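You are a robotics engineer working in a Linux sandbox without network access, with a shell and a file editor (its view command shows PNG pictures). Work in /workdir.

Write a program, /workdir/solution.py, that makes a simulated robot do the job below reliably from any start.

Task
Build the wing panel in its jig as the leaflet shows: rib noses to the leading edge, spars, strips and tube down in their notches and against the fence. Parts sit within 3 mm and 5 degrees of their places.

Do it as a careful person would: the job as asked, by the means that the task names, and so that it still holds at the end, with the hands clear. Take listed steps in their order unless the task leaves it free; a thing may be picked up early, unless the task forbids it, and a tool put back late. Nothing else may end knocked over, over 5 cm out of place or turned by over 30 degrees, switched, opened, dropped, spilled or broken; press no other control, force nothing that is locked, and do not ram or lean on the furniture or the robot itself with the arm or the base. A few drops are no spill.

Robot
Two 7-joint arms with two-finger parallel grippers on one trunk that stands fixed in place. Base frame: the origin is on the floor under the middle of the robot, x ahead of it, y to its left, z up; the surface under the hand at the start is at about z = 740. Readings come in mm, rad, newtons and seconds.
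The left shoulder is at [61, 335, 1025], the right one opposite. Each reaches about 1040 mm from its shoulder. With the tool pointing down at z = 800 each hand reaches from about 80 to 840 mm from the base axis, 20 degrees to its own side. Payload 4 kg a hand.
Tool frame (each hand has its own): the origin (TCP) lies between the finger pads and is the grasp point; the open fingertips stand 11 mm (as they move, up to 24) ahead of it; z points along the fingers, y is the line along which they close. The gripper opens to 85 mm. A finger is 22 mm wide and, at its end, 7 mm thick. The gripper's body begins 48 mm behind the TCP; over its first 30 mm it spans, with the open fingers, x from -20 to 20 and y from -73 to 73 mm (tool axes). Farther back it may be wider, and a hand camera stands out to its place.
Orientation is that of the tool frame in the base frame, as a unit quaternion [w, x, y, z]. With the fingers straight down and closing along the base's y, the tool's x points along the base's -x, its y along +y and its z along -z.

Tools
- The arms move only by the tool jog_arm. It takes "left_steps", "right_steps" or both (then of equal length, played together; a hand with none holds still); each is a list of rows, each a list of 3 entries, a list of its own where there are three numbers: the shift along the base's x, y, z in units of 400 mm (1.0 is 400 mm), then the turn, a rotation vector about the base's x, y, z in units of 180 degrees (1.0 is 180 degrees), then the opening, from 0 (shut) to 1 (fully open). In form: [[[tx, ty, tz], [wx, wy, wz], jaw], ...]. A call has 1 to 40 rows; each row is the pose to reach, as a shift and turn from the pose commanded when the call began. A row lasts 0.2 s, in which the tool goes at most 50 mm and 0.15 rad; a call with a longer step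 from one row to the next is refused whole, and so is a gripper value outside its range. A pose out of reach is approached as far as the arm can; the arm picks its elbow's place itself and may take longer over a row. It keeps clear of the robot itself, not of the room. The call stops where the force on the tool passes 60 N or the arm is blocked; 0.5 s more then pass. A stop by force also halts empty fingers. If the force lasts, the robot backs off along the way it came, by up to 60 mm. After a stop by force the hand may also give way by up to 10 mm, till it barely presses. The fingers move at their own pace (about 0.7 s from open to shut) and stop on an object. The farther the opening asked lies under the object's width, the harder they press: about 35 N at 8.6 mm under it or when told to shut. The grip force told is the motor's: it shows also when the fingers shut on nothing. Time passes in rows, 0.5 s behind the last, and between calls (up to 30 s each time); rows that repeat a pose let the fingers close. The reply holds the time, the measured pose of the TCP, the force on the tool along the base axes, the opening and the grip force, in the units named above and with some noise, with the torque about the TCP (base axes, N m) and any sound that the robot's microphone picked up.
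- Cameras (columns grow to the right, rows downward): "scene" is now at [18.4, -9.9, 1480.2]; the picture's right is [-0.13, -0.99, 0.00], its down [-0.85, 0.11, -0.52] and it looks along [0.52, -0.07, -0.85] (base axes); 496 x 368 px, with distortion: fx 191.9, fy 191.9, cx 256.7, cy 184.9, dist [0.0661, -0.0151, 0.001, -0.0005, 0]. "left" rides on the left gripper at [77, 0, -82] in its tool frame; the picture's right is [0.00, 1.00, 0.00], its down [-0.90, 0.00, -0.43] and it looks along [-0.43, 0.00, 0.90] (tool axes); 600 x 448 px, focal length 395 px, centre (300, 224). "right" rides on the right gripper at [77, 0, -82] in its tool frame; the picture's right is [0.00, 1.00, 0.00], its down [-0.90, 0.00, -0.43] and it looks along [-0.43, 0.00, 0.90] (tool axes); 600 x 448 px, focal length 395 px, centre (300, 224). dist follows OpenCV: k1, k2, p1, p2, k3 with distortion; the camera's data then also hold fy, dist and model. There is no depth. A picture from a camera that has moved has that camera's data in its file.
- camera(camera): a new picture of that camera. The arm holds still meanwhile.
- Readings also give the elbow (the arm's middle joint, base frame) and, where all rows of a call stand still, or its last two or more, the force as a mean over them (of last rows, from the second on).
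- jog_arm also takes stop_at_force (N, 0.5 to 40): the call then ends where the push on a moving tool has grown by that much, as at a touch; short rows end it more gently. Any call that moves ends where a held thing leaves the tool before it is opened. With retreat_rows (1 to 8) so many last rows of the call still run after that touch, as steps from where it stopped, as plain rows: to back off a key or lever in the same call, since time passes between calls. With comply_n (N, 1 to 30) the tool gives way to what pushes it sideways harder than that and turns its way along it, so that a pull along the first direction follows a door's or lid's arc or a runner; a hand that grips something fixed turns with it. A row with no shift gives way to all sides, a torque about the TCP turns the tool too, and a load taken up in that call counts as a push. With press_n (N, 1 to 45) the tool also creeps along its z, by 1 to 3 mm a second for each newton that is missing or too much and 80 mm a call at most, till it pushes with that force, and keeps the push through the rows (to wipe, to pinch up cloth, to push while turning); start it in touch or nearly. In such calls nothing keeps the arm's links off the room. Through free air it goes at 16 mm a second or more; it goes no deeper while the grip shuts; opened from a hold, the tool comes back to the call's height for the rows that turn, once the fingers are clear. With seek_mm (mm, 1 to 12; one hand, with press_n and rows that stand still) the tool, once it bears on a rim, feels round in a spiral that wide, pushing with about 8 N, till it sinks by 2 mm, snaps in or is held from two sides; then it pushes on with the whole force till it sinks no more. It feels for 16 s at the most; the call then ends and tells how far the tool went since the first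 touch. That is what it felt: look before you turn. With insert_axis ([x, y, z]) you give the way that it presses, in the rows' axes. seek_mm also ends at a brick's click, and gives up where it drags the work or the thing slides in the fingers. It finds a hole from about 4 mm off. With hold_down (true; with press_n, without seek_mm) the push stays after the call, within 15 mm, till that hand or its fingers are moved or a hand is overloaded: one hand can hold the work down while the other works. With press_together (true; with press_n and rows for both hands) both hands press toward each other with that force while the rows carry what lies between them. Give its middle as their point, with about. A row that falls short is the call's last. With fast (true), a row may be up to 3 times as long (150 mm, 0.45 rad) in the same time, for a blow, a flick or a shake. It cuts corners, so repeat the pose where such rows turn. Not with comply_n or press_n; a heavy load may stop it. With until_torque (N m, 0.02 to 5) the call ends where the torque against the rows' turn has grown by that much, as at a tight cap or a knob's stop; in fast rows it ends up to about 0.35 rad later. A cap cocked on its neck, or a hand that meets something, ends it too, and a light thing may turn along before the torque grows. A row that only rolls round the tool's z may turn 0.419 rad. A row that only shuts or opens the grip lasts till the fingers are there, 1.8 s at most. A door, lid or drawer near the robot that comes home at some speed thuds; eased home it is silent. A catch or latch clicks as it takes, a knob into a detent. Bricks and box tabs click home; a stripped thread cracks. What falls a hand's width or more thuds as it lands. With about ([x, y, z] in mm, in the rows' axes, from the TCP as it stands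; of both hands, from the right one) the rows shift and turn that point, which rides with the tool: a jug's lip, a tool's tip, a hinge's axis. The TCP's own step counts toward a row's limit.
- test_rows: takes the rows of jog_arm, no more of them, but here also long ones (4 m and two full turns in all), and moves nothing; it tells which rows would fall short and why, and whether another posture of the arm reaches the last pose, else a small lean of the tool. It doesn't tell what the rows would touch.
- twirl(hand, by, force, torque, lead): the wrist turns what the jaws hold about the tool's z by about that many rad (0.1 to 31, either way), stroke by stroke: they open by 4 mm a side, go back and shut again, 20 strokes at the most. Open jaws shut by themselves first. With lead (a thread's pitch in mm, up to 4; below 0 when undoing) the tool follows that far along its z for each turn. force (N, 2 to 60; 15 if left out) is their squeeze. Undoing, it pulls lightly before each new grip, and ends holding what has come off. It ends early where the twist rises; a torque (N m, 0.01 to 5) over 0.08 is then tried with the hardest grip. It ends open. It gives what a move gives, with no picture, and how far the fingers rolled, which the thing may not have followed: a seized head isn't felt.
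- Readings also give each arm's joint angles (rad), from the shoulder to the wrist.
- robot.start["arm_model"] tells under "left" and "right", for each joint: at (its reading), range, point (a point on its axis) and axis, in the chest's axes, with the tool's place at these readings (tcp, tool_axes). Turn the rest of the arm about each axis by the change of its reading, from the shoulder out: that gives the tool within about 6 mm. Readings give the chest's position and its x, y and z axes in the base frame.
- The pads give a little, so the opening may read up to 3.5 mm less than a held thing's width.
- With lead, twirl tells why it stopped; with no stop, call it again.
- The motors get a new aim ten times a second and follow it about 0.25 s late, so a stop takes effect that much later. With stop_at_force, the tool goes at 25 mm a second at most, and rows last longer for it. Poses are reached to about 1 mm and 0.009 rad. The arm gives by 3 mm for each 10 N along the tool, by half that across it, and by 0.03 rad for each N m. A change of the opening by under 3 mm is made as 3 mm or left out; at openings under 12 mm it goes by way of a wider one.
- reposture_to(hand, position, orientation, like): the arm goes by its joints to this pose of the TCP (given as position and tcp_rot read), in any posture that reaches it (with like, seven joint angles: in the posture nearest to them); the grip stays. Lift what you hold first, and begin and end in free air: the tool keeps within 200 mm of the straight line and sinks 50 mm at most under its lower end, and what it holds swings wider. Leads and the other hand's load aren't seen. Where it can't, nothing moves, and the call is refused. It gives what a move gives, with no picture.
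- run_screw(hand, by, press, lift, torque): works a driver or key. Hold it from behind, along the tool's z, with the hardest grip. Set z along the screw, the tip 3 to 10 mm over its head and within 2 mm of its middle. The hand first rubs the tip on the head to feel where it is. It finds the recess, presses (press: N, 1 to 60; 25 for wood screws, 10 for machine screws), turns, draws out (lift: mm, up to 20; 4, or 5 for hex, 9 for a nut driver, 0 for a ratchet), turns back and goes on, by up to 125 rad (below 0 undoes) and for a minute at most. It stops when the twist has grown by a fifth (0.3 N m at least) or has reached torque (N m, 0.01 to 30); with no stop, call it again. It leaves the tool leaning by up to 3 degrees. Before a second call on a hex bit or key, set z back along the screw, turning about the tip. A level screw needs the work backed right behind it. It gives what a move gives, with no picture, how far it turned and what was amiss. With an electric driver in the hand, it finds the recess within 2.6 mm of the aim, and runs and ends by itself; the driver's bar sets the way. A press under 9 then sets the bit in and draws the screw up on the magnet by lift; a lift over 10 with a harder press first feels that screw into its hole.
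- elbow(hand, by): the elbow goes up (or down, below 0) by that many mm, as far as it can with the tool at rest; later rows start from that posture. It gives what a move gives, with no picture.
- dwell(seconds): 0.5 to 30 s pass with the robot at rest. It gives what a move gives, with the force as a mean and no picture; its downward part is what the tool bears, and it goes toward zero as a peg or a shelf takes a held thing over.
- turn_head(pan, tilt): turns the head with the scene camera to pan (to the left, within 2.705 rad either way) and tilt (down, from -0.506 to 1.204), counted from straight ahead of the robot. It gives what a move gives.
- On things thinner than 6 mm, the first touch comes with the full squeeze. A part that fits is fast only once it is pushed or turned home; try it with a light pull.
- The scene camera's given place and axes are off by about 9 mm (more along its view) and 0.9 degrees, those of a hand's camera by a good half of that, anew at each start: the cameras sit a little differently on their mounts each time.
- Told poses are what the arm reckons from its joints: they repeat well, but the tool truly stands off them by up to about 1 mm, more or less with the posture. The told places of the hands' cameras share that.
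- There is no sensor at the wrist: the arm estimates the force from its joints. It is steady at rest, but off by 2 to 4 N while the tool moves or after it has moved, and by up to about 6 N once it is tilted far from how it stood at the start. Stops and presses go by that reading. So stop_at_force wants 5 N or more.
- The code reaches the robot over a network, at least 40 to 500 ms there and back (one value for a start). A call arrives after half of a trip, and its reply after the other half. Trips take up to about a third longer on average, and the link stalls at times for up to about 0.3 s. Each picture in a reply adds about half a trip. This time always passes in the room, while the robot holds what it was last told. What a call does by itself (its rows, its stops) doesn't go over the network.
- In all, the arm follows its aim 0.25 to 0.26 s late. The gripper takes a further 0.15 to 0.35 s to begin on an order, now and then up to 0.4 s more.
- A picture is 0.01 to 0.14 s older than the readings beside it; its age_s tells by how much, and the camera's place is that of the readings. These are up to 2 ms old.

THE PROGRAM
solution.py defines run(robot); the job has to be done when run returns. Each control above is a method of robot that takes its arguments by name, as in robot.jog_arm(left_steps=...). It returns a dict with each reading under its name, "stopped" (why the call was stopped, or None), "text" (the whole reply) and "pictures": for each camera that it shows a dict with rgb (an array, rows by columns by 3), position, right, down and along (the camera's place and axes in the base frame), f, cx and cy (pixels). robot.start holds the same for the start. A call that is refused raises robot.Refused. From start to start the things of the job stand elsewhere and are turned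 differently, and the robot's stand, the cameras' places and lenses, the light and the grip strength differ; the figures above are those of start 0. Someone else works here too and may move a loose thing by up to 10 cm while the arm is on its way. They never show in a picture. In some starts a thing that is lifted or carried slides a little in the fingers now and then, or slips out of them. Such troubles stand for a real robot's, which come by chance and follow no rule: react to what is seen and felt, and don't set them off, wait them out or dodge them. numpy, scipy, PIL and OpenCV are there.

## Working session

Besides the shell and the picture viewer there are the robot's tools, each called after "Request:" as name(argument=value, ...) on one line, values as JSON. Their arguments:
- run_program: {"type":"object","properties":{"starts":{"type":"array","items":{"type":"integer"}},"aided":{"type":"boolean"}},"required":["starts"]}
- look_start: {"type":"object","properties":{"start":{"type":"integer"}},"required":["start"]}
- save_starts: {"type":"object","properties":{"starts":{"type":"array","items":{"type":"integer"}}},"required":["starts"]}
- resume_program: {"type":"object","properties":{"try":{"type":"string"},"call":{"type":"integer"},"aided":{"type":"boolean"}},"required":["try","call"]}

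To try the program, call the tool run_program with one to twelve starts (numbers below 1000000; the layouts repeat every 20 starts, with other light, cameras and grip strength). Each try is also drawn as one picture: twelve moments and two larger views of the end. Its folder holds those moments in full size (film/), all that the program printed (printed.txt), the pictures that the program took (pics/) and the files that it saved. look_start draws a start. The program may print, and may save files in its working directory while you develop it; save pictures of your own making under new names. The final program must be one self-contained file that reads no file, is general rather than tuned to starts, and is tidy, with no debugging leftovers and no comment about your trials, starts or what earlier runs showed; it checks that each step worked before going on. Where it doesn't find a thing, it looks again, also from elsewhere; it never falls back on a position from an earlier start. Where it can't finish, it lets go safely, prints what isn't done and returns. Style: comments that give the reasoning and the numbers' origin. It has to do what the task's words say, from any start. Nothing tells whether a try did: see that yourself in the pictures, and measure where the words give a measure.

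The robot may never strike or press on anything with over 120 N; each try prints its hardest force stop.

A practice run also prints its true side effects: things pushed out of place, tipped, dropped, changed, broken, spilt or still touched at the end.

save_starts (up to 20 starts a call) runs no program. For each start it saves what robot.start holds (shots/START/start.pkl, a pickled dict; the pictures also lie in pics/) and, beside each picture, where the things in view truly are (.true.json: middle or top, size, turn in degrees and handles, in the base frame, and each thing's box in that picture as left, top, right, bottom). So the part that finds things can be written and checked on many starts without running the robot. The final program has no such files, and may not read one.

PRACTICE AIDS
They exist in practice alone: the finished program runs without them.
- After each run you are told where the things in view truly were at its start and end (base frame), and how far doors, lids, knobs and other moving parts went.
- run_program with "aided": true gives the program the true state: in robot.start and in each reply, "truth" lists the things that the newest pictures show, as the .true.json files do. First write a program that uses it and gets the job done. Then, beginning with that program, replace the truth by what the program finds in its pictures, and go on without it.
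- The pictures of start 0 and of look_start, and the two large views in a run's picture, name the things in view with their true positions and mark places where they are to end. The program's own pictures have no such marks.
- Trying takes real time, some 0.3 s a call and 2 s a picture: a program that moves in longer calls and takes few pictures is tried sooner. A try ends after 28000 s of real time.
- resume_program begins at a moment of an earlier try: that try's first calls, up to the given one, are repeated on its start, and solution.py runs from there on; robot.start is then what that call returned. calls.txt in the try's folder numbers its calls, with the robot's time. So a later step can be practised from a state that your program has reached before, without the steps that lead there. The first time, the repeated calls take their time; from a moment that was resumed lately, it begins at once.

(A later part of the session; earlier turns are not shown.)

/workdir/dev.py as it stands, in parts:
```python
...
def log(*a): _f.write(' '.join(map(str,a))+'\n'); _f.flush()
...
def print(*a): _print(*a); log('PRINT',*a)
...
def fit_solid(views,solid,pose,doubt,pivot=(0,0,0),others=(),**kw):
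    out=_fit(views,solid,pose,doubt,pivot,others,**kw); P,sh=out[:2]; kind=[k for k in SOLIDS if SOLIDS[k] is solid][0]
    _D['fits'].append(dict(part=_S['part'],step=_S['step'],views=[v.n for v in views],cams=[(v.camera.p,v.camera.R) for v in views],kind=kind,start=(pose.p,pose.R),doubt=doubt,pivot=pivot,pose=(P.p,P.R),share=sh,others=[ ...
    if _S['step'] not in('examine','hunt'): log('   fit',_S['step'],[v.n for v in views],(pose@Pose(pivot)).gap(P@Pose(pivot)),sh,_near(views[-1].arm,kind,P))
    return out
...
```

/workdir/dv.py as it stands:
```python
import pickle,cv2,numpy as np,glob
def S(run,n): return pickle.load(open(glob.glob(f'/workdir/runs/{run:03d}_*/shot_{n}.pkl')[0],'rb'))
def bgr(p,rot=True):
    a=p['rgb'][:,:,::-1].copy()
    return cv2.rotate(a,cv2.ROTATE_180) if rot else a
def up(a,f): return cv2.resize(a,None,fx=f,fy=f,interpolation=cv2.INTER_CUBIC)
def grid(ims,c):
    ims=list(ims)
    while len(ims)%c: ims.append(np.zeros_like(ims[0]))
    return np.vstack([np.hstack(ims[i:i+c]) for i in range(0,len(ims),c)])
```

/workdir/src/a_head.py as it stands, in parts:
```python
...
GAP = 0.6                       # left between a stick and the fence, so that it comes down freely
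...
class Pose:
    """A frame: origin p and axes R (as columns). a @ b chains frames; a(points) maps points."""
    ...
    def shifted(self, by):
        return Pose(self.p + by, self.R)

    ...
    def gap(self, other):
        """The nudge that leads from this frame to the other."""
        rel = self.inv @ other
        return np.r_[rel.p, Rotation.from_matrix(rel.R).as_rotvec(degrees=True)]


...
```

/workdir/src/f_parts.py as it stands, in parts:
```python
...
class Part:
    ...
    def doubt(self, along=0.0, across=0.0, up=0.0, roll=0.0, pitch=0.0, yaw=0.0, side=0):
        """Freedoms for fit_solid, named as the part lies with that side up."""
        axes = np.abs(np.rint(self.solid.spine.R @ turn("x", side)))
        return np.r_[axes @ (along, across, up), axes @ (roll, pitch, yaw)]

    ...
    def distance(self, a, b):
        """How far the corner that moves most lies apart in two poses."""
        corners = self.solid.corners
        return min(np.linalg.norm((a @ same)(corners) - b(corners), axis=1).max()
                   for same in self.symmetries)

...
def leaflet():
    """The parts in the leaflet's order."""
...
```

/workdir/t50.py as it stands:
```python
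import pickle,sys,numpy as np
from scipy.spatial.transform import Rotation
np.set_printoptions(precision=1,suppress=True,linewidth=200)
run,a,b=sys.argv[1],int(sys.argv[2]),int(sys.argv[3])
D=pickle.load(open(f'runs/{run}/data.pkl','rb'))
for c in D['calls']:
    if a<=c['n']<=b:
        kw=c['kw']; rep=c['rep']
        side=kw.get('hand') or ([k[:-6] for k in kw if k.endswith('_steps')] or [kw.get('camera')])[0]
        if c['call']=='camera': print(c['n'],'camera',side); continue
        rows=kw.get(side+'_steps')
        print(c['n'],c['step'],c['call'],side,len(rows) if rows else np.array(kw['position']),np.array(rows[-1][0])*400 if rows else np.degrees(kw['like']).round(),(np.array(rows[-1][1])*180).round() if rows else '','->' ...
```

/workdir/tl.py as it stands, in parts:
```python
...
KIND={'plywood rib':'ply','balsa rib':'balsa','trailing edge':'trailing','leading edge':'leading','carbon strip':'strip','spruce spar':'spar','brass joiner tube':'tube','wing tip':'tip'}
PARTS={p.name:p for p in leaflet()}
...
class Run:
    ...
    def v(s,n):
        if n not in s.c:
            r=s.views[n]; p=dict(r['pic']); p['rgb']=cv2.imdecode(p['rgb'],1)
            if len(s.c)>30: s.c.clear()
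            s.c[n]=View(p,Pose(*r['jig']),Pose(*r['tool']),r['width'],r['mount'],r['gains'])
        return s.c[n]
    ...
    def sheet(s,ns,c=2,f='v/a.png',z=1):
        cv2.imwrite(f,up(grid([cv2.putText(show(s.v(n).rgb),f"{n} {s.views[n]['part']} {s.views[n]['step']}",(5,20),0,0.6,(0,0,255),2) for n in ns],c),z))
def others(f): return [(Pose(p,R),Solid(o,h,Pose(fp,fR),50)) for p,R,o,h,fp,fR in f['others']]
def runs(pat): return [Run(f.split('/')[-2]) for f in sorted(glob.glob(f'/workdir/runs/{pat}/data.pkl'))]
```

View /workdir/v/a.png

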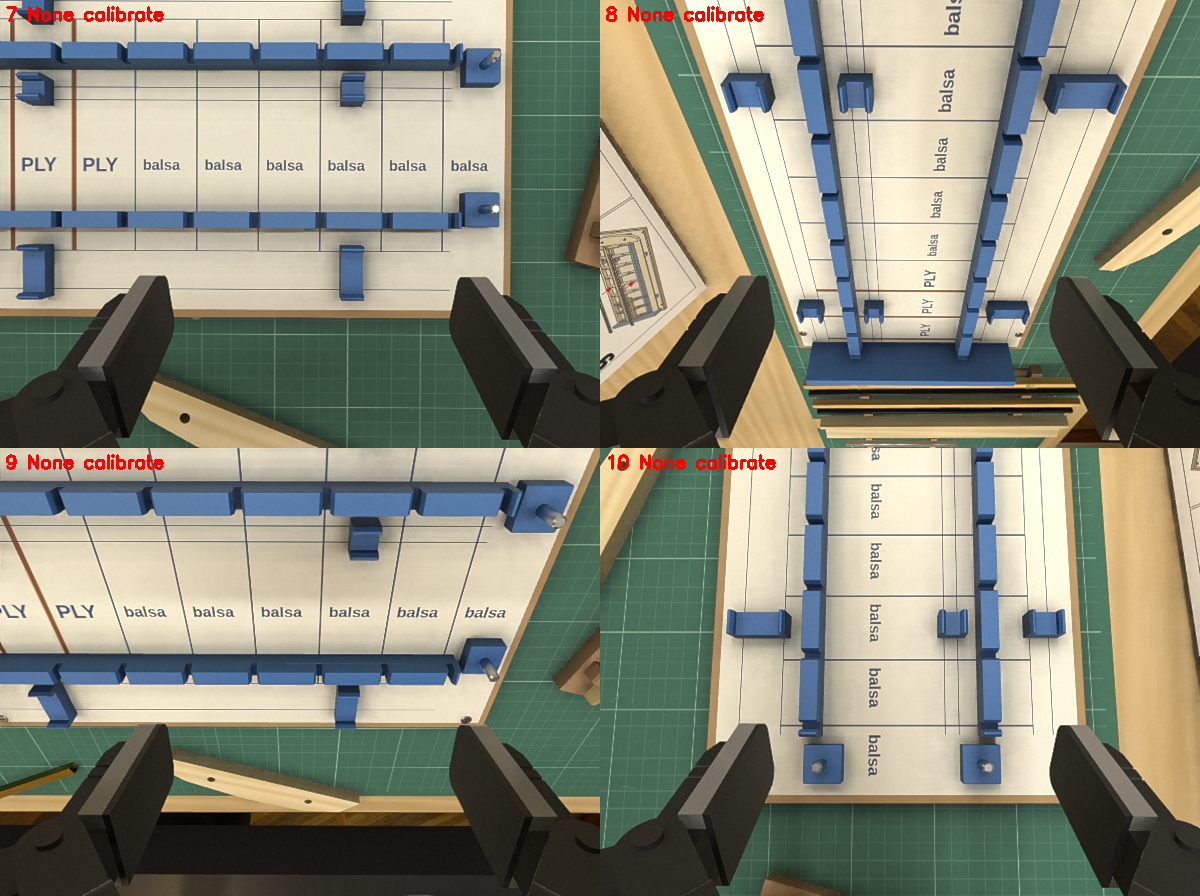

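```bash
cd /workdir && sed -n '/wing tip$/,/top spar$/p' runs/022_start57/log.txt | cut -c1-150 | sed 's/  */ /g' | head -24; sed -n '/rear strip$/,$p' runs/022_start57/log.txt | cut -c1-150 | sed 's/  */ /g' | grep -v "jig\|STOP" | head -26
```

```text
1188s call 541 wing tip
 spot 108 tip [(0.68, -124, -272, -54), (0.12, -56, -326, -27), (0.04, -156, -188, -84)]
 examine 109 1.59 [1.59] [-0.84 -0.08 0. 0. 0. -0.48] 
 grip right side 0 [126. -0. 0.] [-64. 1. 12.]
 fit last_look [110] [ 1.26 -3.44 0. 0. 0. -2.77] [0.17 0.38] 
 TROUBLE 550 pick it no longer lies where it was
PRINT wing tip: it no longer lies where it was
 strays 111 11 [(0.79, [-175, -290, -9, -66, 2, -14], ''), (0.72, [-171, -287, -6, -66, 0, 36], '')]
 refine 114 0.71 [-174, -289, -13, -66, 0, -2] 
 HUNT 574 ([-174, -288, -12, -66, 0, -1], '')
 grip right side 0 [114. 0. 1.] [-64. 1. 12.]
 fit last_look [118] [ 1.48 0.34 -0. 0. -0. 0.05] [0.82 0.1 ] 
 clasp 580 26.9 [-0.2 -0.1 -0.2] [2.3, -0.5, -1.4]
 jig 120 [-0.18 0.31 0.11 -0.03 0.04 -0.01] 1.0
 fit measure [119] [-1.41 0. 1.19 -0. 0.42 0. ] [0.7 0.87] 
 fit measure [120] [ 2.55 -0.16 0. -0. 0. 0.43] [0.61 0. ] 
 STOP 590 lower the force on the tool changed by as much
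 lower 590 3.66 [-0.83 -0.02 17.58 -0.11 0.14 -0.04] [3.9, -1.2, 0.5] 26.9 
 fit seated [121] [0.3 0. 0.01 0. 0.13 0. ] [0.87 0.44] 
1328s call 597 top spar
1606s call 710 rear strip
 spot 148 strip [(0.34, -42, 308, 91), (0.07, 130, 310, 90), (0.03, -190, 176, 75)]
 examine 149 1.23 [0.93, 1.23] [-0.18 0.73 0. 0. 0. 0.27] T[ 0.8 -0.7 0.2] y-0 t0
 grip left side 0 [-179. -0. 0.] [ 0. 20. 6.]
 fit last_look [150] [ 0.42 -0. 0. 0. 0. 0.11] [0.73 0. ] T[ 0.3 -0.7 0.2] y-0 t0
 clasp 723 6.1 [ 0.2 -0.6 -0.2] [-0.5, -0.1, 0.7]
 fence -3.74
 fit measure [151] [-0. -0. -0.65 -0.21 -0. -0. ] [0.58 0.2 ] T[0.9 2.5 0.7] y0 t0
 fit measure [152] [-0. 0. -0. -0. -0. 0.04] [0.84 0. ] T[0.5 2.9 1.5] y0 t0
 lower 739 8.46 [ 0.17 0.43 8.46 0.57 -0. -0.04] [0.3, 0.0, 1.2] 6.1 T[0.1 2.5 0.9] y0 t3
 fit measure [153] [ 0. -0.02 0.43 2.46 0. -0. ] [0.55 0.41] T[ 1.2 1.6 -0.2] y-0 t3
 fit measure [154] [ 0.29 -0. -0. 0. -0. -0.05] [0.73 0. ] T[0.4 2.1 0.4] y0 t3
 lower 748 8.21 [ 0.49 0.9 8.21 0.68 -0.24 0.11] [0.3, 1.0, 1.0] 6.1 T[-0.4 2. 0.1] y0 t3
 fit measure [155] [-0. 0.02 -0.34 2.5 -0. -0. ] [0.57 0.29] T[0.5 1.6 0.8] y-0 t2
 fit measure [156] [-0.23 -0. 0. 0. -0. -0.04] [0.71 0. ] T[0.4 1.9 1.6] y0 t2
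 lower 757 7.82 [ 0.07 0.36 7.82 0.75 -0.08 0.06] [-0.1, 1.9, 3.0] 6.1 T[0.2 2.5 1.6] y0 t3
 TROUBLE 759 insert it does not go into its place
PRINT rear strip: it does not go into its place
 strays 157 15 [(0.52, [-107, -4, 0, -93, -86, -87], 'T[ 29.7 -6.9 159.8] y93 t0'), (0.51, [-107, 1, -4, 97, -88, 83], 'T[ 33.6 1.8 159.8] y-97 t
 refine 160 0.47 [-107, 4, 1, 0, -60, 0] T[ 105.8 -3.1 -129.2] y0 t0
 HUNT 789 ([-107, 7, 0, 0, -58, 0], 'T[ 112.2 -6.5 -124.4] y0 t0')
 TROUBLE 789 choose_grip the fingers cannot get at it
 TROUBLE 789 pick the fingers cannot get at it
PRINT rear strip: the fingers cannot get at it
 strays 164 9 [(0.5, [-107, -2, 3, -74, -86, -106], 'T[ 30.6 -5.6 159.3] y74 t0'), (0.49, [55, 6, 28, 0, -18, -5], 'T[ 0.9 -5.4 -1.8] y0 t0')]
 refine 167 0.47 [-111, -5, 0, 0, 29, 1] T[129.7 6.4 104.9] y-0 t0
```

```bash
cd /workdir && sed -n '/rib 5$/,/rib 6$/p' runs/022_start44/log.txt | cut -c1-170 | sed 's/  */ /g' | grep -v "jig\|STOP" | head -16; sed -n '/rib 9$/,$p' runs/022_start44/log.txt | cut -c1-170 | sed 's/  */ /g' | grep -v "jig\|STOP" | head -22; grep -B12 "rib 2: it no longer" runs/022_start58/log.txt | cut -c1-150 | tail -9;  grep -A7 "rib 2: it no longer" runs/022_start58/log.txt | cut -c1-150
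```

```text
486s call 206 rib 5
 spot 45 balsa [(0.5, -20, -422, 13), (0.5, -10, -468, 13), (0.49, -28, -400, 13), (0.4, -40, -356, 13), (0.39, -42, -332, 15)]
 examine 46 1.35 [1.35, 0.69, 0.69, 0.58, 0.62, 0.62] [ 2.53 -0.93 0. 0. 0. -1.23] T[ 0.2 0.2 -0.5] y0 t0
 grip right side 0 [-166. -0. 0.] [13. 0. 23.]
 fit last_look [47] [-0.25 0.45 0. 0. 0. 0.01] [0.85 0.72] T[ 0.5 -0.2 -0.5] y0 t0
 clasp 218 3.0 [ 0. -0.3 0.1] [0.6, 1.5, 3.4]
 TROUBLE 220 pick it slipped out of the fingers
PRINT rib 5: it slipped out of the fingers
 strays 48 14 [(0.45, [25, -38, 10, -92, -10, 15], 'T[-73.7 -22.2 18.2] y92 t0'), (0.44, [35, -42, -4, -89, 3, 15], 'T[-84.1 -28.3 17. ] y89 t0')]
 refine 51 0.45 [-34, -354, 4, 14, 1, 13] T[-0. -0.6 -0.9] y0 t13
 HUNT 244 ([-34, -354, 4, 14, 0, 13], 'T[-0.1 -0.6 -0.6] y0 t13')
 grip right side 0 [-166. 0. -13.] [13. 0. 23.]
 fit last_look [55] [-0.46 0.12 -0. 0. 0. 0.04] [0.89 0.7 ] T[ 0.4 -0.7 -0.6] y0 t13
 clasp 250 3.3 [0.1 0.2 0.2] [-0.8, 1.1, 2.5]
 fit measure [56] [ 0.06 -0. 0.85 0. 0.05 0. ] [0.39 0.57] T[ 0.6 -1.5 0.6] y-0 t0
 fit measure [57] [ 0.12 -0.16 0. 0. 0. 0.28] [0.68 0.73] T[-0. 0.3 -0.4] y-0 t0
871s call 367 rib 9
 spot 77 balsa [(0.23, -58, -284, 13), (0.21, -42, -212, -1), (0.18, -50, -314, -5)]
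 examine 78 0.56 [0.56, 0.59, 0.37, 0.37, 0.61, 0.57] [14.08 11.39 0. 0. 0. 0.73] T[-10.5 -62.5 -4.5] y-55 t90
 examine 79 0.0 [0.65, 0.57, 0.75, 0.57, 0.65, 0.67] [-23.75 11.47 0. 0. 0. 0.94] T[65.4 80.2 5.5] y0 t0
 spot 80 balsa [(0.31, -58, -278, 13), (0.19, -54, -286, 3), (0.19, -50, -312, -5)]
 examine 81 0.56 [0.56, 0.65, 0.59, 0.53, 0.58, 0.58] [12. 5.77 0. 0. 0. 0.84] T[ -9.9 -62.8 -4.5] y-55 t90
 spot 82 balsa [(0.23, -60, -288, 13), (0.22, -52, -316, -3), (0.2, -16, -478, 13)]
 examine 83 0.34 [0.3, 0.3, 0.31, 0.34, 0.34, 0.39] [ -7.25 12.92 0. -0. -0. -177.18] T[-11.5 61.4 -4.5] y123 t90
 examine 84 0.51 [0.51, 0.55, 0.44, 0.48, 0.48, 0.5] [-0.75 2.36 0. 0. 0. 2.42] T[ 10.7 -19.3 -4.5] y-40 t90
 examine 85 0.56 [0.39, 0.51, 0.49, 0.56, 0.43, 0.53] [ 11.81 -5.45 0. -0. -0. -178.88] T[ 1.7 -152.7 -4.5] y125 t90
 spot 86 balsa [(0.21, -96, -422, 104), (0.19, -46, -212, 0), (0.14, -62, -282, 14)]
 examine 87 0.0 [0.64, 0.7, 0.67, 0.61, 0.7, 0.58] [-8.5 1.61 0. 0. 0. 0.4 ] T[ 82. -75.3 -4.5] y-145 t90
 spot 88 balsa [(0.35, -54, -282, 14), (0.31, 24, -212, 0), (0.3, -220, -280, 90)]
 examine 89 0.6 [0.58, 0.68, 0.62, 0.6, 0.37, 0.57] [ -13.04 10.05 0. -0. -0. -179.63] T[-12.2 62.5 -4.5] y125 t90
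 examine 90 0.0 [0.62, 0.62, 0.65, 0.64, 0.71, 0.61] [ 16.52 12.12 0. 0. 0. 179.99] T[ 40.6 -79.9 5.5] y180 t0
 examine 91 0.52 [0.52, 0.43, 0.5, 0.51, 0.52, 0.49] [20.48 2.72 0. 0. 0. 0.05] T[ -73.6 -180.5 -4.5] y-131 t90
 strays 92 14 [(0.46, [0, 3, 6, -1, 0, 7], 'T[ 0.4 -1.3 2.8] y1 t0'), (0.43, [1, -35, 5, 180, 4, -12], 'T[-0.5 0.3 3.7] y-180 t0')]
 refine 95 0.55 [0, 0, 9, 0, 0, -1] T[ 0.4 -0.3 -0.6] y0 t0
 refine 99 0.53 [0, -80, 9, 0, -1, -1] T[-0.2 0.5 -0.2] y-0 t0
 HUNT 445 None
 strays 103 12 [(0.51, [0, 38, 6, 0, 0, -8], 'T[ 0.3 -1.3 3.3] y0 t0'), (0.49, [3, -4, 6, -1, 2, -11], 'T[-3.7 -0.6 3.9] y1 t0')]
 refine 106 0.53 [0, -119, 9, 0, -1, 2] T[ 0.5 -1.9 0.7] y0 t0
   fit seated [31] [ 0.11  0.    0.79  0.   -0.14  0.  ] [0.36 0.47] T[ 0.3  0.2 -2. ] y0 t0
   UNSEATED
   strays 32 14 [(0.53, [1, 123, 8, 1, 0, 8], 'T[-1.  -0.8  0.9] y-1 t0'), (0.47, [-1, 121, 12, 0, 0, 12], 'T[ 0.9  1.6 -3.6] y-0 t0')]
   refine 35 0.54 [0, 119, 4, 0, 1, -4] T[-0.1 -0.3  4.5] y0 t0
   HUNT 164 ([1, 120, 5, 0, 0, -5], 'T[-0.4 -1.9  3.5] y0 t0')
   grip right side 0 [-178.  -26.    6.] [13.  0. 27.]
   fit last_look [39] [-0.05 -5.37  0.   -0.    0.    0.32] [0.35 0.31] T[-0.4  3.6  3.5] y-0 t0
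   TROUBLE 167 pick it no longer lies where it was
PRINT rib 2: it no longer lies where it was
PRINT rib 2: it no longer lies where it was
   strays 40 12 [(0.51, [2, 123, 9, 0, 0, 9], 'T[-1.2 -0.3 -0.4] y-0 t0'), (0.45, [-2, 120, 13, 1, 2, 10], 'T[ 2.3  1.7 -4.7] y-1 t0')]
   refine 43 0.54 [1, 121, 8, 0, 0, 1] T[-0.5 -0.1  0.5] y0 t0
   HUNT 190 ([1, 121, 8, 0, 0, 1], 'T[-0.4 -0.2  0.3] y-0 t0')
496s call 190 rib 3
   spot 47 ply [(0.28, 0, -424, -13), (0.0, -22, -180, -11), (0.0, 26, -180, -11)]
   examine 48 1.37 [1.37, 0.67, 0.52, 0.62, 0.34, 0.64] [ 2.71 -0.75  0.    0.    0.   -0.89] T[-0.7  0.3 -0.5] y-0 t0
   grip right side 0 [166. -14.   0.] [13.  0. 25.]
```

```bash
cd /workdir && python t50.py 022_start57 724 732; cat > t53.py <<'E'
from tl import *
import re
for pat in ('018*','022*'):
  out=[]
  for f in sorted(glob.glob(f'runs/{pat}/log.txt')):
    L=open(f).read().split('\n'); pre=None
    for i,l in enumerate(L):
        if 'fit last_look' in l and 'T[' in l: pre=float(l.split('T[')[1].split(']')[0].split()[1]); 
        if l.strip().startswith('fence'):
            e=float(l.split()[1]); m=[k for k in L[i:i+6] if 'fit measure' in k and 'T[' in k]
            if m: out.append((pre,e,float(m[-1].split('T[')[1].split(']')[0].split()[1])))
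  out=np.array(out); print(pat,len(out)); print(np.percentile(out,[0,2,10,50,90,98,100],axis=0).T); print(out[np.abs(out[:,1])>2.2].T)
R=Run('022_start44'); R.sheet([92,93,94,78],2)
D=pickle.load(open('runs/022_start44/data.pkl','rb'))
for h in D['hunts'][:3]: print(h['views'],[(round(s,2),p.round().astype(int).tolist()) for s,p,_ in h['found'][:8]])
E
python t53.py
```

```text
724 pick jog_arm left 3 [-0. -0. 15.] [ 0.  0. -0.] -> [493.8 353.  787.8] [-37.  52. -55. 107.  55.  52. -47.] 6.1 None
725 pick jog_arm left 2 [-0.  -0.  50.7] [ 0.  0. -0.] -> [493.  352.2 838.9] [-39.  47. -59. 105.  48.  57. -42.] 6.1 None
726 feel_fence jog_arm left 13 [ -28.7 -298.3    0.4] [ -0.  -0. -91.] -> [464.9  54.  838.8] [ -3.  61. -72.  93.  60.  72.   8.] 6.1 None
727 feel_fence jog_arm left 2 [  0.   0. -14.] [0. 0. 0.] -> [464.8  54.  824.9] [ -3.  62. -71.  94.  61.  70.   7.] 6.1 None
728 feel_fence jog_arm left 5 [  0.   0. -22.] [-0. -0.  0.] -> [464.7  54.6 802.4] [ -2.  64. -70.  95.  64.  69.   6.] 6.1 None
729 feel_fence jog_arm left 30 [-0.2 18.   0. ] [ 0. -0. -0.] -> [463.9  67.4 803.5] [ -4.  63. -70.  97.  64.  68.   6.] 6.1 stopped in row 27 (left hand): the force on the tool changed
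730 feel_fence jog_arm left 3 [ 0.  -3.8 22. ] [-0. -0. -0.] -> [464.3  63.8 825.4] [ -4.  61. -71.  95.  61.  70.   8.] 6.1 None
731 measure jog_arm left 3 [52.   3.5  0. ] [ 0. -0. -0.] -> [516.3  67.6 824.3] [ -4.  64. -70.  86.  62.  74.  16.] 6.1 None
732 measure reposture_to right [ 382.7  -76.8 1027.1] [ -35.   39. -106.  114.   52.   59.   96.]  -> [ 382.8  -76.5 1027. ] [ -35.   39. -105.  114.   52.   59.   96.] 85.1 None
018* 84Traceback (most recent call last):
  File "/workdir/t53.py", line 12, in <module>
    out=np.array(out); print(pat,len(out)); print(np.percentile(out,[0,2,10,50,90,98,100],axis=0).T); print(out[np.abs(out[:,1])>2.2].T)
                                                  ~~~~~~~~~~~~~^^^^^^^^^^^^^^^^^^^^^^^^^^^^^^^^^^
    return _quantile_unchecked(
        a, q, axis, out, overwrite_input, method, keepdims, weights)
    return _ureduce(a,
                    func=_quantile_ureduce_func,
    ...<5 lines>...
                    overwrite_input=overwrite_input,
                    method=method)
    r = func(a, **kwargs)
    result = _quantile(arr,
                       quantiles=q,
    ...<2 lines>...
                       out=out,
                       weights=wgt)
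    arr.partition(
    ~~~~~~~~~~~~~^
        np.unique(np.concatenate(([0, -1],
        ^^^^^^^^^^^^^^^^^^^^^^^^^^^^^^^^^^
    ...<2 lines>...
                                  ))),
                                  ^^^^
        axis=0)
        ^^^^^^^
TypeError: '<' not supported between instances of 'NoneType' and 'NoneType'
```

View /workdir/v/a.png

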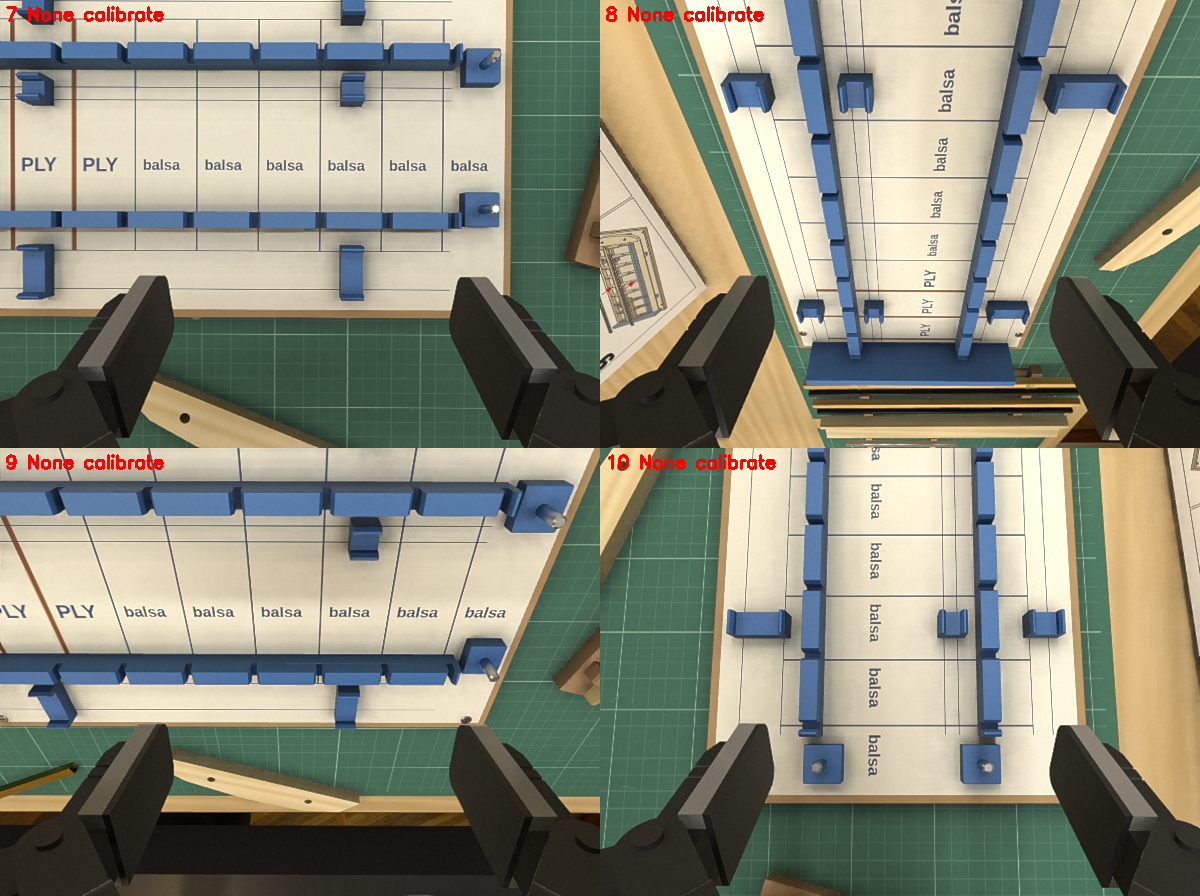

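```bash
cd /workdir && sed -i "s/for pat in ('018\*','022\*')/for pat in ('022*',)/" t53.py && python t53.py 2>&1 | tail -14; python - <<'E'
import pickle,numpy as np
D=pickle.load(open('/workdir/runs/022_start57/data.pkl','rb'))
for c in D['calls']:
    if 727<=c['n']<=731: print(c['n'],c['rep']['left_position'],c['rep']['left_contact_force'],[ (t['centre']) for t in c['truth'] if t['name']=='carbon strip'], c['rep']['stopped'])
E
```

```text
022* 72
[[-3.4  -2.96 -1.89 -0.35  1.29  2.02  2.8 ]
 [-3.74 -1.84 -1.48 -0.03  2.53  2.94  3.26]
 [-2.8  -2.56 -1.9  -0.8   1.09  1.62  2.9 ]]
[[ 0.5  -0.9   1.    0.2  -0.    0.5   1.5  -0.6   0.7   1.4   1.1  -0.7   1.   -0.3   0.9   1.3   0.1 ]
 [ 2.56  2.82  3.01  2.3   2.24  3.26  2.84  2.65  2.42  2.3   2.54 -3.74  2.28  2.32  2.48  2.62  2.46]
 [-0.3  -1.4  -0.6  -0.5  -1.1  -1.3  -1.2  -1.8  -1.9  -1.5  -0.9   2.9  -2.1  -1.8  -1.6  -2.6  -1.9 ]]
[48, 49, 50] [(0.45, [25, -38, 10]), (0.44, [35, -42, -4]), (0.34, [-57, -273, -2]), (0.34, [-56, -274, -2]), (0.34, [-37, -356, 2]), (0.32, [-112, -365, -2]), (0.31, [-34, -361, 3]), (0.3, [33, -328, -6])]
[92, 93, 94] [(0.46, [0, 3, 6]), (0.43, [1, -35, 5]), (0.41, [-1, -78, 12]), (0.41, [-111, -365, 0]), (0.39, [-102, -398, -6]), (0.39, [33, -335, -2]), (0.38, [43, -370, -3]), (0.38, [-108, -377, -4])]
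[103, 104, 105] [(0.51, [0, 38, 6]), (0.49, [3, -4, 6]), (0.45, [1, -123, 6]), (0.43, [33, 44, 6]), (0.42, [7, -9, -1]), (0.41, [-5, -42, 6]), (0.38, [-68, 218, -12]), (0.34, [24, 65, 21])]
727 [464.8, 54.0, 824.9] [-0.6, 0.1, -0.2] [[465.0, 33.0, 807.0], [610.0, 45.0, 782.0]] None
728 [464.7, 54.6, 802.4] [-0.4, -0.5, 0.2] [[465.0, 34.0, 785.0], [610.0, 45.0, 782.0]] None
729 [463.9, 67.4, 803.5] [0.1, -2.1, 0.6] [[464.0, 46.0, 786.0], [610.0, 45.0, 782.0]] stopped in row 27 (left hand): the force on the tool changed by as much as was asked; the commanded pose now lies on the row's line, as far along as the tool got
730 [464.3, 63.8, 825.4] [-0.2, 0.2, -1.2] [[465.0, 43.0, 807.0], [610.0, 45.0, 782.0]] None
731 [516.3, 67.6, 824.3] [-0.7, -0.1, -0.5] [[517.0, 46.0, 807.0], [610.0, 45.0, 782.0]] None
```

```bash
cd /workdir && sed -n '/front strip$/,/rear strip$/p' runs/022_start57/log.txt | grep "jig" ; sed -n '/rear strip$/,$p' runs/022_start57/log.txt | grep jig | head -2; cat > t54.py <<'E'
from tl import *
import sys,re
rows={}
for r in runs(sys.argv[1]):
    T=[c['truth'] for c in r.calls if c['truth']]; T=max(T[-25:][::-1],key=len)
    ribs=[t['centre'] for t in T if 'rib' in t['name'] and t['centre'][2]>773]
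    if len(ribs)<8: continue
    J=Pose(*[v for v in r.views if v['side']=='left'][-1]['jig'])
    y0=round((J.p[1]+5)/50)*50-5; x0=round((J.p[0]-6)/50)*50+6
    F=[float(l.split()[1]) for l in open(f'runs/{r.name}/log.txt') if l.strip().startswith('fence')]
    out=[]
    for p in leaflet():
        if not p.stick: continue
        c=p.place((p.solid.box[0]+p.solid.box[1])/2)+(x0,y0,752.3); C=[t for t in T if KIND.get(t['name'])==p.kind]
        t=min(C,key=lambda t:np.linalg.norm(t['centre']-c)); d=t['centre']-c-(0,GAP,0)
        out.append(d[1])
    print(r.name[-2:],(J.p-(x0,y0,752.3)).round(1),np.mean([(c[1]-y0+20)%40-20 for c in ribs]).round(1),np.array(out).round(1),np.array(F[:7]).round(1))
E
python t54.py '022*'; grep -h -A1 "^   jig" runs/022*/log.txt | grep jig | awk '{gsub(/[\[\]]/," "); if ($4>1.5||$4<-1.5) print}' | wc -l;  grep -h "^   jig" runs/022*/log.txt | wc -l
```

```text
   jig 139 [-0.85 -1.25  2.53 -1.04  1.38  0.66] 0.77
   jig 152 [ 0.2  -0.16 -0.3   0.04  0.2   0.  ] 1.0
   jig 154 [ 0.32 -0.2  -0.18 -0.    0.17 -0.04] 1.0
44 [-0.4  1.4 -0.5] 0.4 [ -0.5 329.5 371.5 -30.5  -0.5 239.5 239.5] [0.8]
45 [-1.4  0.  -0.1] 0.0 [-1.5 -0.5 -0.5 -2.5 -1.5 -0.5 -1.5] [-1.2 -1.4 -1.2 -0.5 -1.  -0.5 -1.4]
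46 [ 0.6 -0.5 -0.2] 0.0 [-0.5 -1.5 -1.5 -2.5 -1.5 -0.5 -0.5] [-0.1 -0.  -0.2  0.7 -1.1  0.1 -0.9]
53 [ 1.1 -1.3 -0.4] 0.0 [-1.5 -1.5 -0.5 -1.5 -1.5 -0.5 -0.5] [ 0.  -0.2 -0.5 -0.2 -0.3 -0.5  0.1]
54 [ 0.5  0.8 -0.5] 0.1 [-0.5 -0.5 -0.5 -1.5 -0.5 -0.5 -1.5] [2.6 2.8 3.  0.4 2.3 2.2 0.5]
55 [-1.8  1.5 -0.1] 0.0 [-2.5 -0.5 -1.5 -1.5 -0.5 -1.5 -1.5] [-0.  -0.6 -0.3 -0.8 -1.2 -0.2 -0. ]
56 [ 1.3  1.4 -0.1] 0.0 [-0.5 -0.5 -1.5 -1.5 -0.5 -0.5 -1.5] [2.8 2.6 2.4 0.4 2.3 1.5 2.5]
57 [-0.4 -0.7 -0.5] 0.0 [-1.5 -1.5 -0.5 -2.5 -0.5 -1.5 -1.5] [-1.3 -1.8 -1.6 -1.7 -1.5 -1.  -3.7]
58 [ 1.1  1.3 -0.8] 0.0 [-1.5 -0.5 -0.5 -2.5 -0.5 -1.5 -0.5] [2.3 2.3 2.5 2.6 2.2 2.5 2.1]
59 [-1.6  0.1 -0.3] 0.1 [-1.5 -0.5 -1.5 -1.5 -0.5 -0.5 -0.5] [-1.1 -1.5 -1.3  0.1 -1.8 -1.5 -1.3]
60 [-0.5  1.1 -0. ] 0.0 [-0.5 -0.5 -1.5 -1.5 -1.5 -0.5 -1.5] [0.3 0.5 0.4 0.3 0.3 0.9 1. ]
0
414
```

View /workdir/v/a.png

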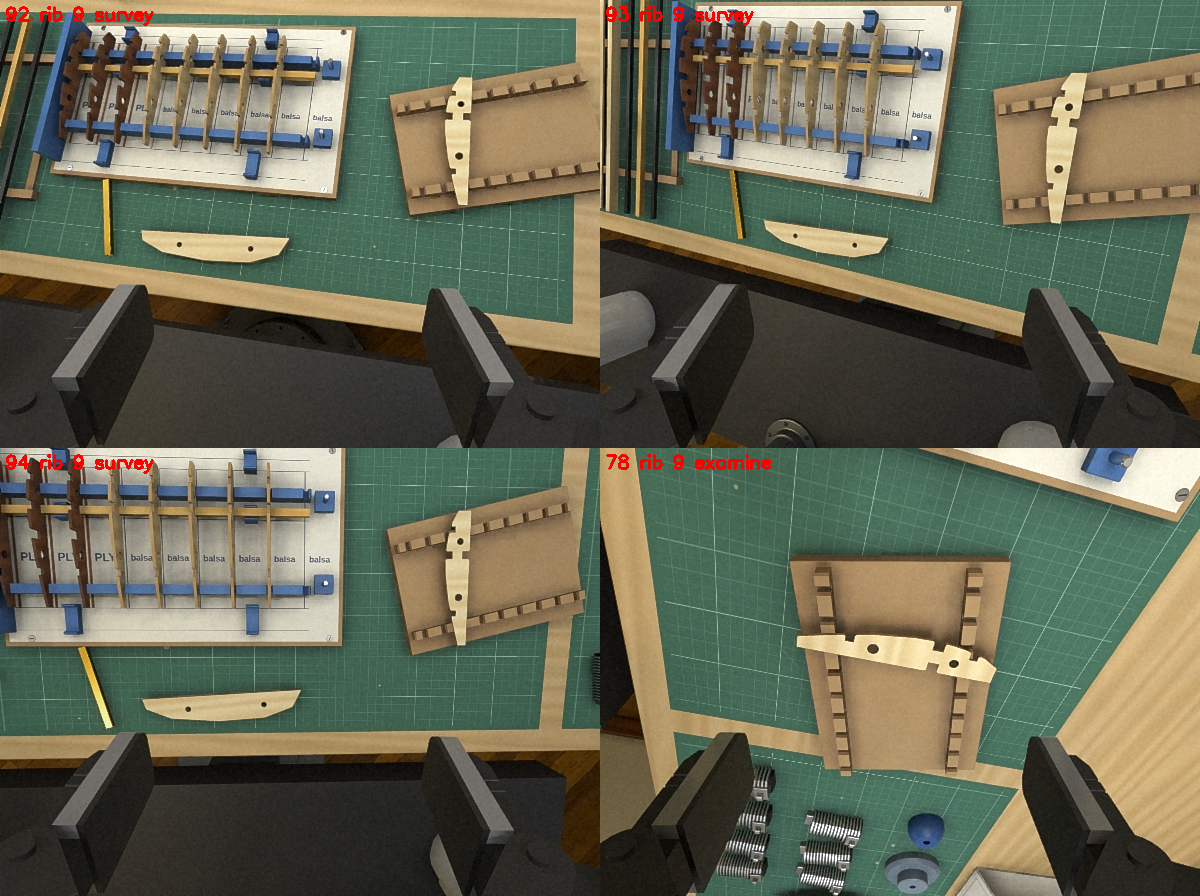

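```bash
cd /workdir && python - <<'E'
import pickle,glob,numpy as np
D=pickle.load(open('runs/022_start58/data.pkl','rb'))
T=[c['truth'] for c in D['calls'] if c['truth']][-1]
for t in T[-4:]: print({k:v for k,v in t.items() if k not in('box','boxes')})
np.set_printoptions(precision=2,suppress=True,linewidth=170)
rows={}
for f in sorted(glob.glob('runs/022*/log.txt')):
    L=open(f).read().split('\n'); part=None
    for i,l in enumerate(L):
        if ' call ' in l and l[0].isdigit(): part=l.split(' ',3)[3]
        if l.startswith('   jig') and 'fit measure' in L[i+1]:
            x=l.replace('[',' ').replace(']',' ').split()[2:]; rows.setdefault(part if 'rib' not in part else 'rib',[]).append(list(map(float,x)))
for k,v in rows.items(): v=np.array(v); print(k,len(v),'max',np.abs(v[:,:6]).max(0),'share',np.percentile(v[:,6],[0,20,50]))
E
cat src/d_find.py | sed -n 1,60p
```

```text
{'name': 'spruce spar', 'centre': [683.0, 46.0, 785.0], 'size': [330.0, 8.0, 8.0], 'yaw': -90.0, 'tilt': 0, 'foot_top_z': [781.0, 789.0]}
{'name': 'carbon strip', 'centre': [711.0, 45.0, 782.0], 'size': [330.0, 6.0, 6.0], 'yaw': -90.0, 'tilt': 0, 'foot_top_z': [779.0, 785.0]}
{'name': 'spruce spar', 'centre': [683.0, 45.0, 766.0], 'size': [330.0, 8.0, 8.0], 'yaw': -90.0, 'tilt': 0, 'foot_top_z': [762.0, 770.0]}
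{'name': 'brass joiner tube', 'centre': [655.0, 159.0, 779.0], 'size': [100.0, 8.0, 8.0], 'yaw': 90.0, 'tilt': 0, 'foot_top_z': [775.0, 783.0]}
lower spar 11 max [0.41 0.19 0.24 0.15 0.19 0.02] share [1. 1. 1.]
rib 101 max [0.68 0.7  0.72 0.17 0.13 0.05] share [0.8  0.94 0.98]
leading edge 11 max [0.24 0.22 0.29 0.13 0.2  0.04] share [1. 1. 1.]
trailing edge 10 max [0.72 0.35 0.48 0.2  0.11 0.05] share [1. 1. 1.]
joiner tube 10 max [0.75 1.15 1.86 0.43 1.39 0.45] share [0.83 0.91 0.98]
wing tip 11 max [0.77 0.54 0.52 0.09 0.06 0.04] share [0. 1. 1.]
top spar 13 max [1.   0.72 2.16 1.18 0.23 0.16] share [0.84 0.99 1.  ]
front strip 11 max [1.34 1.25 2.53 1.04 1.38 0.66] share [0. 1. 1.]
rear strip 13 max [0.32 0.2  0.3  0.2  0.2  0.04] share [0.86 1.   1.  ]


# ---------------------------------------------------------------------------------------------
# Finding parts by colour and shape.
# ---------------------------------------------------------------------------------------------
# Colours as log(red/green), log(blue/green) and log(green), each with its spread, in a light in
# which the cutting mat looks like MAT. Brass mirrors the lamps: it runs from gold to white.
MAT = np.array([0.325, 0.5, 0.447])
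PALE = [((0.08, -0.21, 0.0), (0.05, 0.06, 0.22))]
COLOURS = {
    "balsa": [((0.165, -0.31, -0.5), (0.05, 0.06, 0.35))],
    "ply": [((0.31, -0.2, -1.27), (0.07, 0.15, 0.35)), ((0.42, -0.39, -1.15), (0.05, 0.07, 0.3))],
    "spar": [((0.19, -0.47, -0.17), (0.06, 0.08, 0.28))],
    "strip": [((0.0, 0.04, -0.97), (0.07, 0.09, 0.47))],
    "tube": [((0.27, -1.1, -0.7), (0.06, 0.15, 0.35)), ((0.2, -0.87, -0.3), (0.08, 0.15, 0.5)),
             ((0.08, -0.62, 0.1), (0.06, 0.12, 0.2)), ((-0.02, -0.2, 0.15), (0.06, 0.25, 0.2))],
    "leading": PALE, "trailing": PALE, "tip": PALE,
}


def white_balance(rgb, earlier):
    """The gains that make the mat, the only green thing about, look like MAT; the earlier ones
    if the picture shows too little of it."""
    rgb = rgb[::4, ::4].reshape(-1, 3)
    green = (rgb[:, 1] > 1.25 * rgb[:, 0]) & (rgb[:, 1] > 0.95 * rgb[:, 2]) & (rgb[:, 1] > 40)
    return MAT / np.percentile(rgb[green], 60, axis=0) if green.mean() > 0.05 else earlier


def likeness(view, rgb, kind, slack=1.0):
    """How well colours from a view suit a kind of part, from 0 to 1; slack widens the spread."""
    tones = np.moveaxis(np.log(rgb * view.gains + 0.03), -1, 0)
    best = 0.0
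    for middle, spread in COLOURS[kind]:
        red, green, blue = tones
        # A channel that is burnt out may truly be as much brighter as the colour needs.
        green = np.where(rgb[..., 1] > 243, np.maximum(green, blue - middle[1]), green)
        red = np.where(rgb[..., 0] > 243, np.maximum(red, green + middle[0]), red)
        off = (np.stack([red - green, blue - green, green], -1) - middle) / spread / slack
        best = np.maximum(best, np.exp(-0.5 * (off ** 2).sum(-1)))
    return np.minimum(1.5 * best, 1).astype(np.float32)


def colour_suits(view, kind, pose):
    """Whether what lies at this pose has that kind's colour. Shaded sides included, a part's own
    colour scores over 0.3 and any other under 0.15."""
    mask = np.zeros(view.rgb.shape[:2], np.uint8)
    outline = cv2.convexHull(np.rint(view.pixels(pose(SOLIDS[kind].corners))).astype(np.int32))
    colours = view.rgb[cv2.fillConvexPoly(mask, outline, 1) & view.clear() > 0]
    return len(colours) > 0 and likeness(view, colours, kind).mean() > 0.2


def footprint(solid, cell):
    """The solid seen from above: its face, a band along its sides and a cap beyond its ends."""
    low, high = solid.box
    half = (np.maximum(-low, high)[:2] + 16) / cell
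    xs, ys = (np.arange(-int(h), int(h) + 1) * cell for h in half)
    hull = cv2.convexHull(solid.corners[:, :2].astype(np.float32))
    depth = np.array([[cv2.pointPolygonTest(hull, (x, y), True) for x in xs] for y in ys])
    along = np.meshgrid(xs, ys)[solid.long]
    beyond = (along < low[solid.long]) | (along > high[solid.long])
```

```bash
cd /workdir && cat > t55.py <<'E'
from tl import *
from multiprocessing import Pool
def one(name):
    R=Run(name); out=[]
    for f in R.fits:
        if f['step'] not in('seated','measure'): continue
        n=f['views'][0]; part=PARTS[f['part']]
        if f['step']=='measure' and (R.views[n]['side']!='right' or not part.stick): continue
        v=R.v(n); v.camera=Pose(*f['cams'][0]); O=others(f)
        def fit(P,up,pitch):
            p,c=fit_solid([v],part.solid,P,part.doubt(along=3,up=up,pitch=pitch),others=O); return part.distance(p,P),c[0],c[1],P.gap(p)[2]
        if f['step']=='measure': out.append((part.name,'absent',*fit(part.place,2.5,0.5),*fit(part.place,9,3))); continue
        out.append((part.name,'true',*fit(part.place,2.5,0.5),*fit(part.place,9,3)))
        P=part.place.shifted((0,0,-6.5)); out.append((part.name,'high',*fit(P,2.5,0.5),*fit(P,9,3)))
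        if part.rib and part.name!='rib 9': P=part.place.shifted((0,-40,0)); out.append((part.name,'absent',*fit(P,2.5,0.5),*fit(P,9,3)))
    return out
if __name__=='__main__':
    names=[f.split('/')[-2] for f in sorted(glob.glob('runs/022*/data.pkl'))]
    rows=sum(Pool(4).map(one,names),[]); pickle.dump(rows,open('seated.pkl','wb'))
    for key in dict.fromkeys(PARTS[r[0]].kind if PARTS[r[0]].rib else r[0] for r in rows):
        for case in('true','high','absent'):
            A=np.array([r[2:] for r in rows if (PARTS[r[0]].kind if PARTS[r[0]].rib else r[0])==key and r[1]==case])
            if len(A): print(f'{key:14s}{case:7s}',len(A),'dist',np.percentile(A[:,0],[0,50,100]).round(1),'c0',np.percentile(A[:,1],[0,50,100]),'c1',np.percentile(A[:,2],[0,50,100]),'wide-narrow',np.percentile(A[:,5]-A[:,1],[0,50,100]))
E
nproc; time OMP_NUM_THREADS=1 python t55.py
```

```text
2
lower spar    true    11 dist [0.6 0.9 1.4] c0 [0.62 0.85 0.89] c1 [0.5  0.8  0.87] wide-narrow [-0.  0.  0.]
lower spar    high    11 dist [3.4 3.9 4.1] c0 [0.45 0.56 0.64] c1 [0.28 0.45 0.55] wide-narrow [-0.01  0.31  0.44]
lower spar    absent  11 dist [2.9 6.  6.4] c0 [0.37 0.4  0.44] c1 [0.3  0.73 0.98] wide-narrow [-0.04 -0.    0.01]
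ply           true    35 dist [0.1 0.7 1.3] c0 [0.31 0.55 0.78] c1 [0.47 0.62 0.71] wide-narrow [-0.03  0.    0.03]
ply           high    35 dist [0.7 3.  3.8] c0 [0.32 0.36 0.41] c1 [0.16 0.22 0.41] wide-narrow [-0.05  0.2   0.42]
ply           absent  35 dist [4.9 5.5 9.5] c0 [0.14 0.36 0.41] c1 [0.1  0.13 0.22] wide-narrow [-0.    0.04  0.25]
balsa         true    65 dist [0.2 0.5 1. ] c0 [0.5 0.7 0.8] c1 [0.47 0.63 0.73] wide-narrow [-0.01  0.    0.02]
balsa         high    65 dist [2.2 2.7 6.3] c0 [0.32 0.36 0.65] c1 [0.13 0.22 0.6 ] wide-narrow [-0.03  0.34  0.45]
balsa         absent  55 dist [5.6 6.4 8.6] c0 [0.18 0.36 0.41] c1 [0.1  0.14 0.29] wide-narrow [-0.06  0.02  0.21]
leading edge  true    10 dist [0.6 1.4 2. ] c0 [0.55 0.68 0.9 ] c1 [0.63 0.74 0.82] wide-narrow [-0.  0.  0.]
leading edge  high    10 dist [1.8 3.7 6.9] c0 [0.54 0.58 0.61] c1 [0.   0.58 0.79] wide-narrow [0.01 0.11 0.29]
leading edge  absent  11 dist [2.5 3.4 6.2] c0 [0.49 0.53 0.65] c1 [0.16 0.45 0.64] wide-narrow [-0.17 -0.    0.02]
trailing edge true    10 dist [0.5 1.3 1.6] c0 [0.49 0.56 0.63] c1 [0.59 0.88 0.99] wide-narrow [-0.  0.  0.]
trailing edge high    10 dist [6.2 7.5 8. ] c0 [0.24 0.54 0.63] c1 [0.45 0.85 0.97] wide-narrow [-0.    0.    0.25]
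trailing edge absent  10 dist [3.1 4.7 5.5] c0 [0.23 0.29 0.34] c1 [0.36 0.4  0.48] wide-narrow [-0.09  0.04  0.1 ]
joiner tube   true    10 dist [0.8 1.6 2.9] c0 [0.55 0.65 0.73] c1 [0.53 0.64 0.75] wide-narrow [-0.  0.  0.]
joiner tube   high    10 dist [0.9 2.6 6.9] c0 [0.3  0.37 0.55] c1 [0.18 0.33 0.52] wide-narrow [0.   0.28 0.36]
joiner tube   absent  10 dist [3.8 5.1 8.9] c0 [0.19 0.33 0.39] c1 [0.37 0.48 0.7 ] wide-narrow [-0.02  0.02  0.17]
wing tip      true    11 dist [0.2 1.1 7.9] c0 [0.18 0.77 0.87] c1 [0.13 0.39 0.55] wide-narrow [-0.02 -0.    0.21]
wing tip      high    11 dist [3.3 5.4 6.1] c0 [0.22 0.39 0.45] c1 [0.24 0.43 0.56] wide-narrow [0.08 0.37 0.49]
top spar      true    10 dist [1.4 1.8 2.7] c0 [0.62 0.87 0.92] c1 [0.61 0.76 0.96] wide-narrow [-0.  0.  0.]
top spar      high    10 dist [3.1 4.6 6.2] c0 [0.44 0.5  0.75] c1 [0.57 0.82 0.94] wide-narrow [-0.    0.38  0.46]
top spar      absent  13 dist [0.9 4.8 6.2] c0 [0.33 0.46 0.54] c1 [0.39 0.54 0.99] wide-narrow [-0.07  0.04  0.43]
front strip   true    11 dist [1.5 2.2 3.2] c0 [0.56 0.7  0.87] c1 [0.65 0.82 0.98] wide-narrow [-0.24 -0.    0.  ]
front strip   high    11 dist [2.  2.6 3.4] c0 [0.24 0.43 0.56] c1 [0.63 0.98 1.  ] wide-narrow [-0.46  0.01  0.46]
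front strip   absent  11 dist [1.9 3.8 6.6] c0 [0.32 0.44 0.64] c1 [0.38 0.67 0.83] wide-narrow [-0.14 -0.    0.52]
rear strip    true    9 dist [1.4 1.9 2.5] c0 [0.51 0.73 0.85] c1 [0.6  0.74 0.93] wide-narrow [-0.02 -0.    0.  ]
rear strip    high    9 dist [1.9 2.5 3.5] c0 [0.28 0.35 0.41] c1 [0.   0.76 0.99] wide-narrow [0.25 0.35 0.47]
rear strip    absent  13 dist [1.6 2.6 3.4] c0 [0.32 0.37 0.41] c1 [0.5  0.58 0.73] wide-narrow [-0.14 -0.    0.  ]
real	1m39.226s
user	3m11.453s
sys	0m1.937s
```

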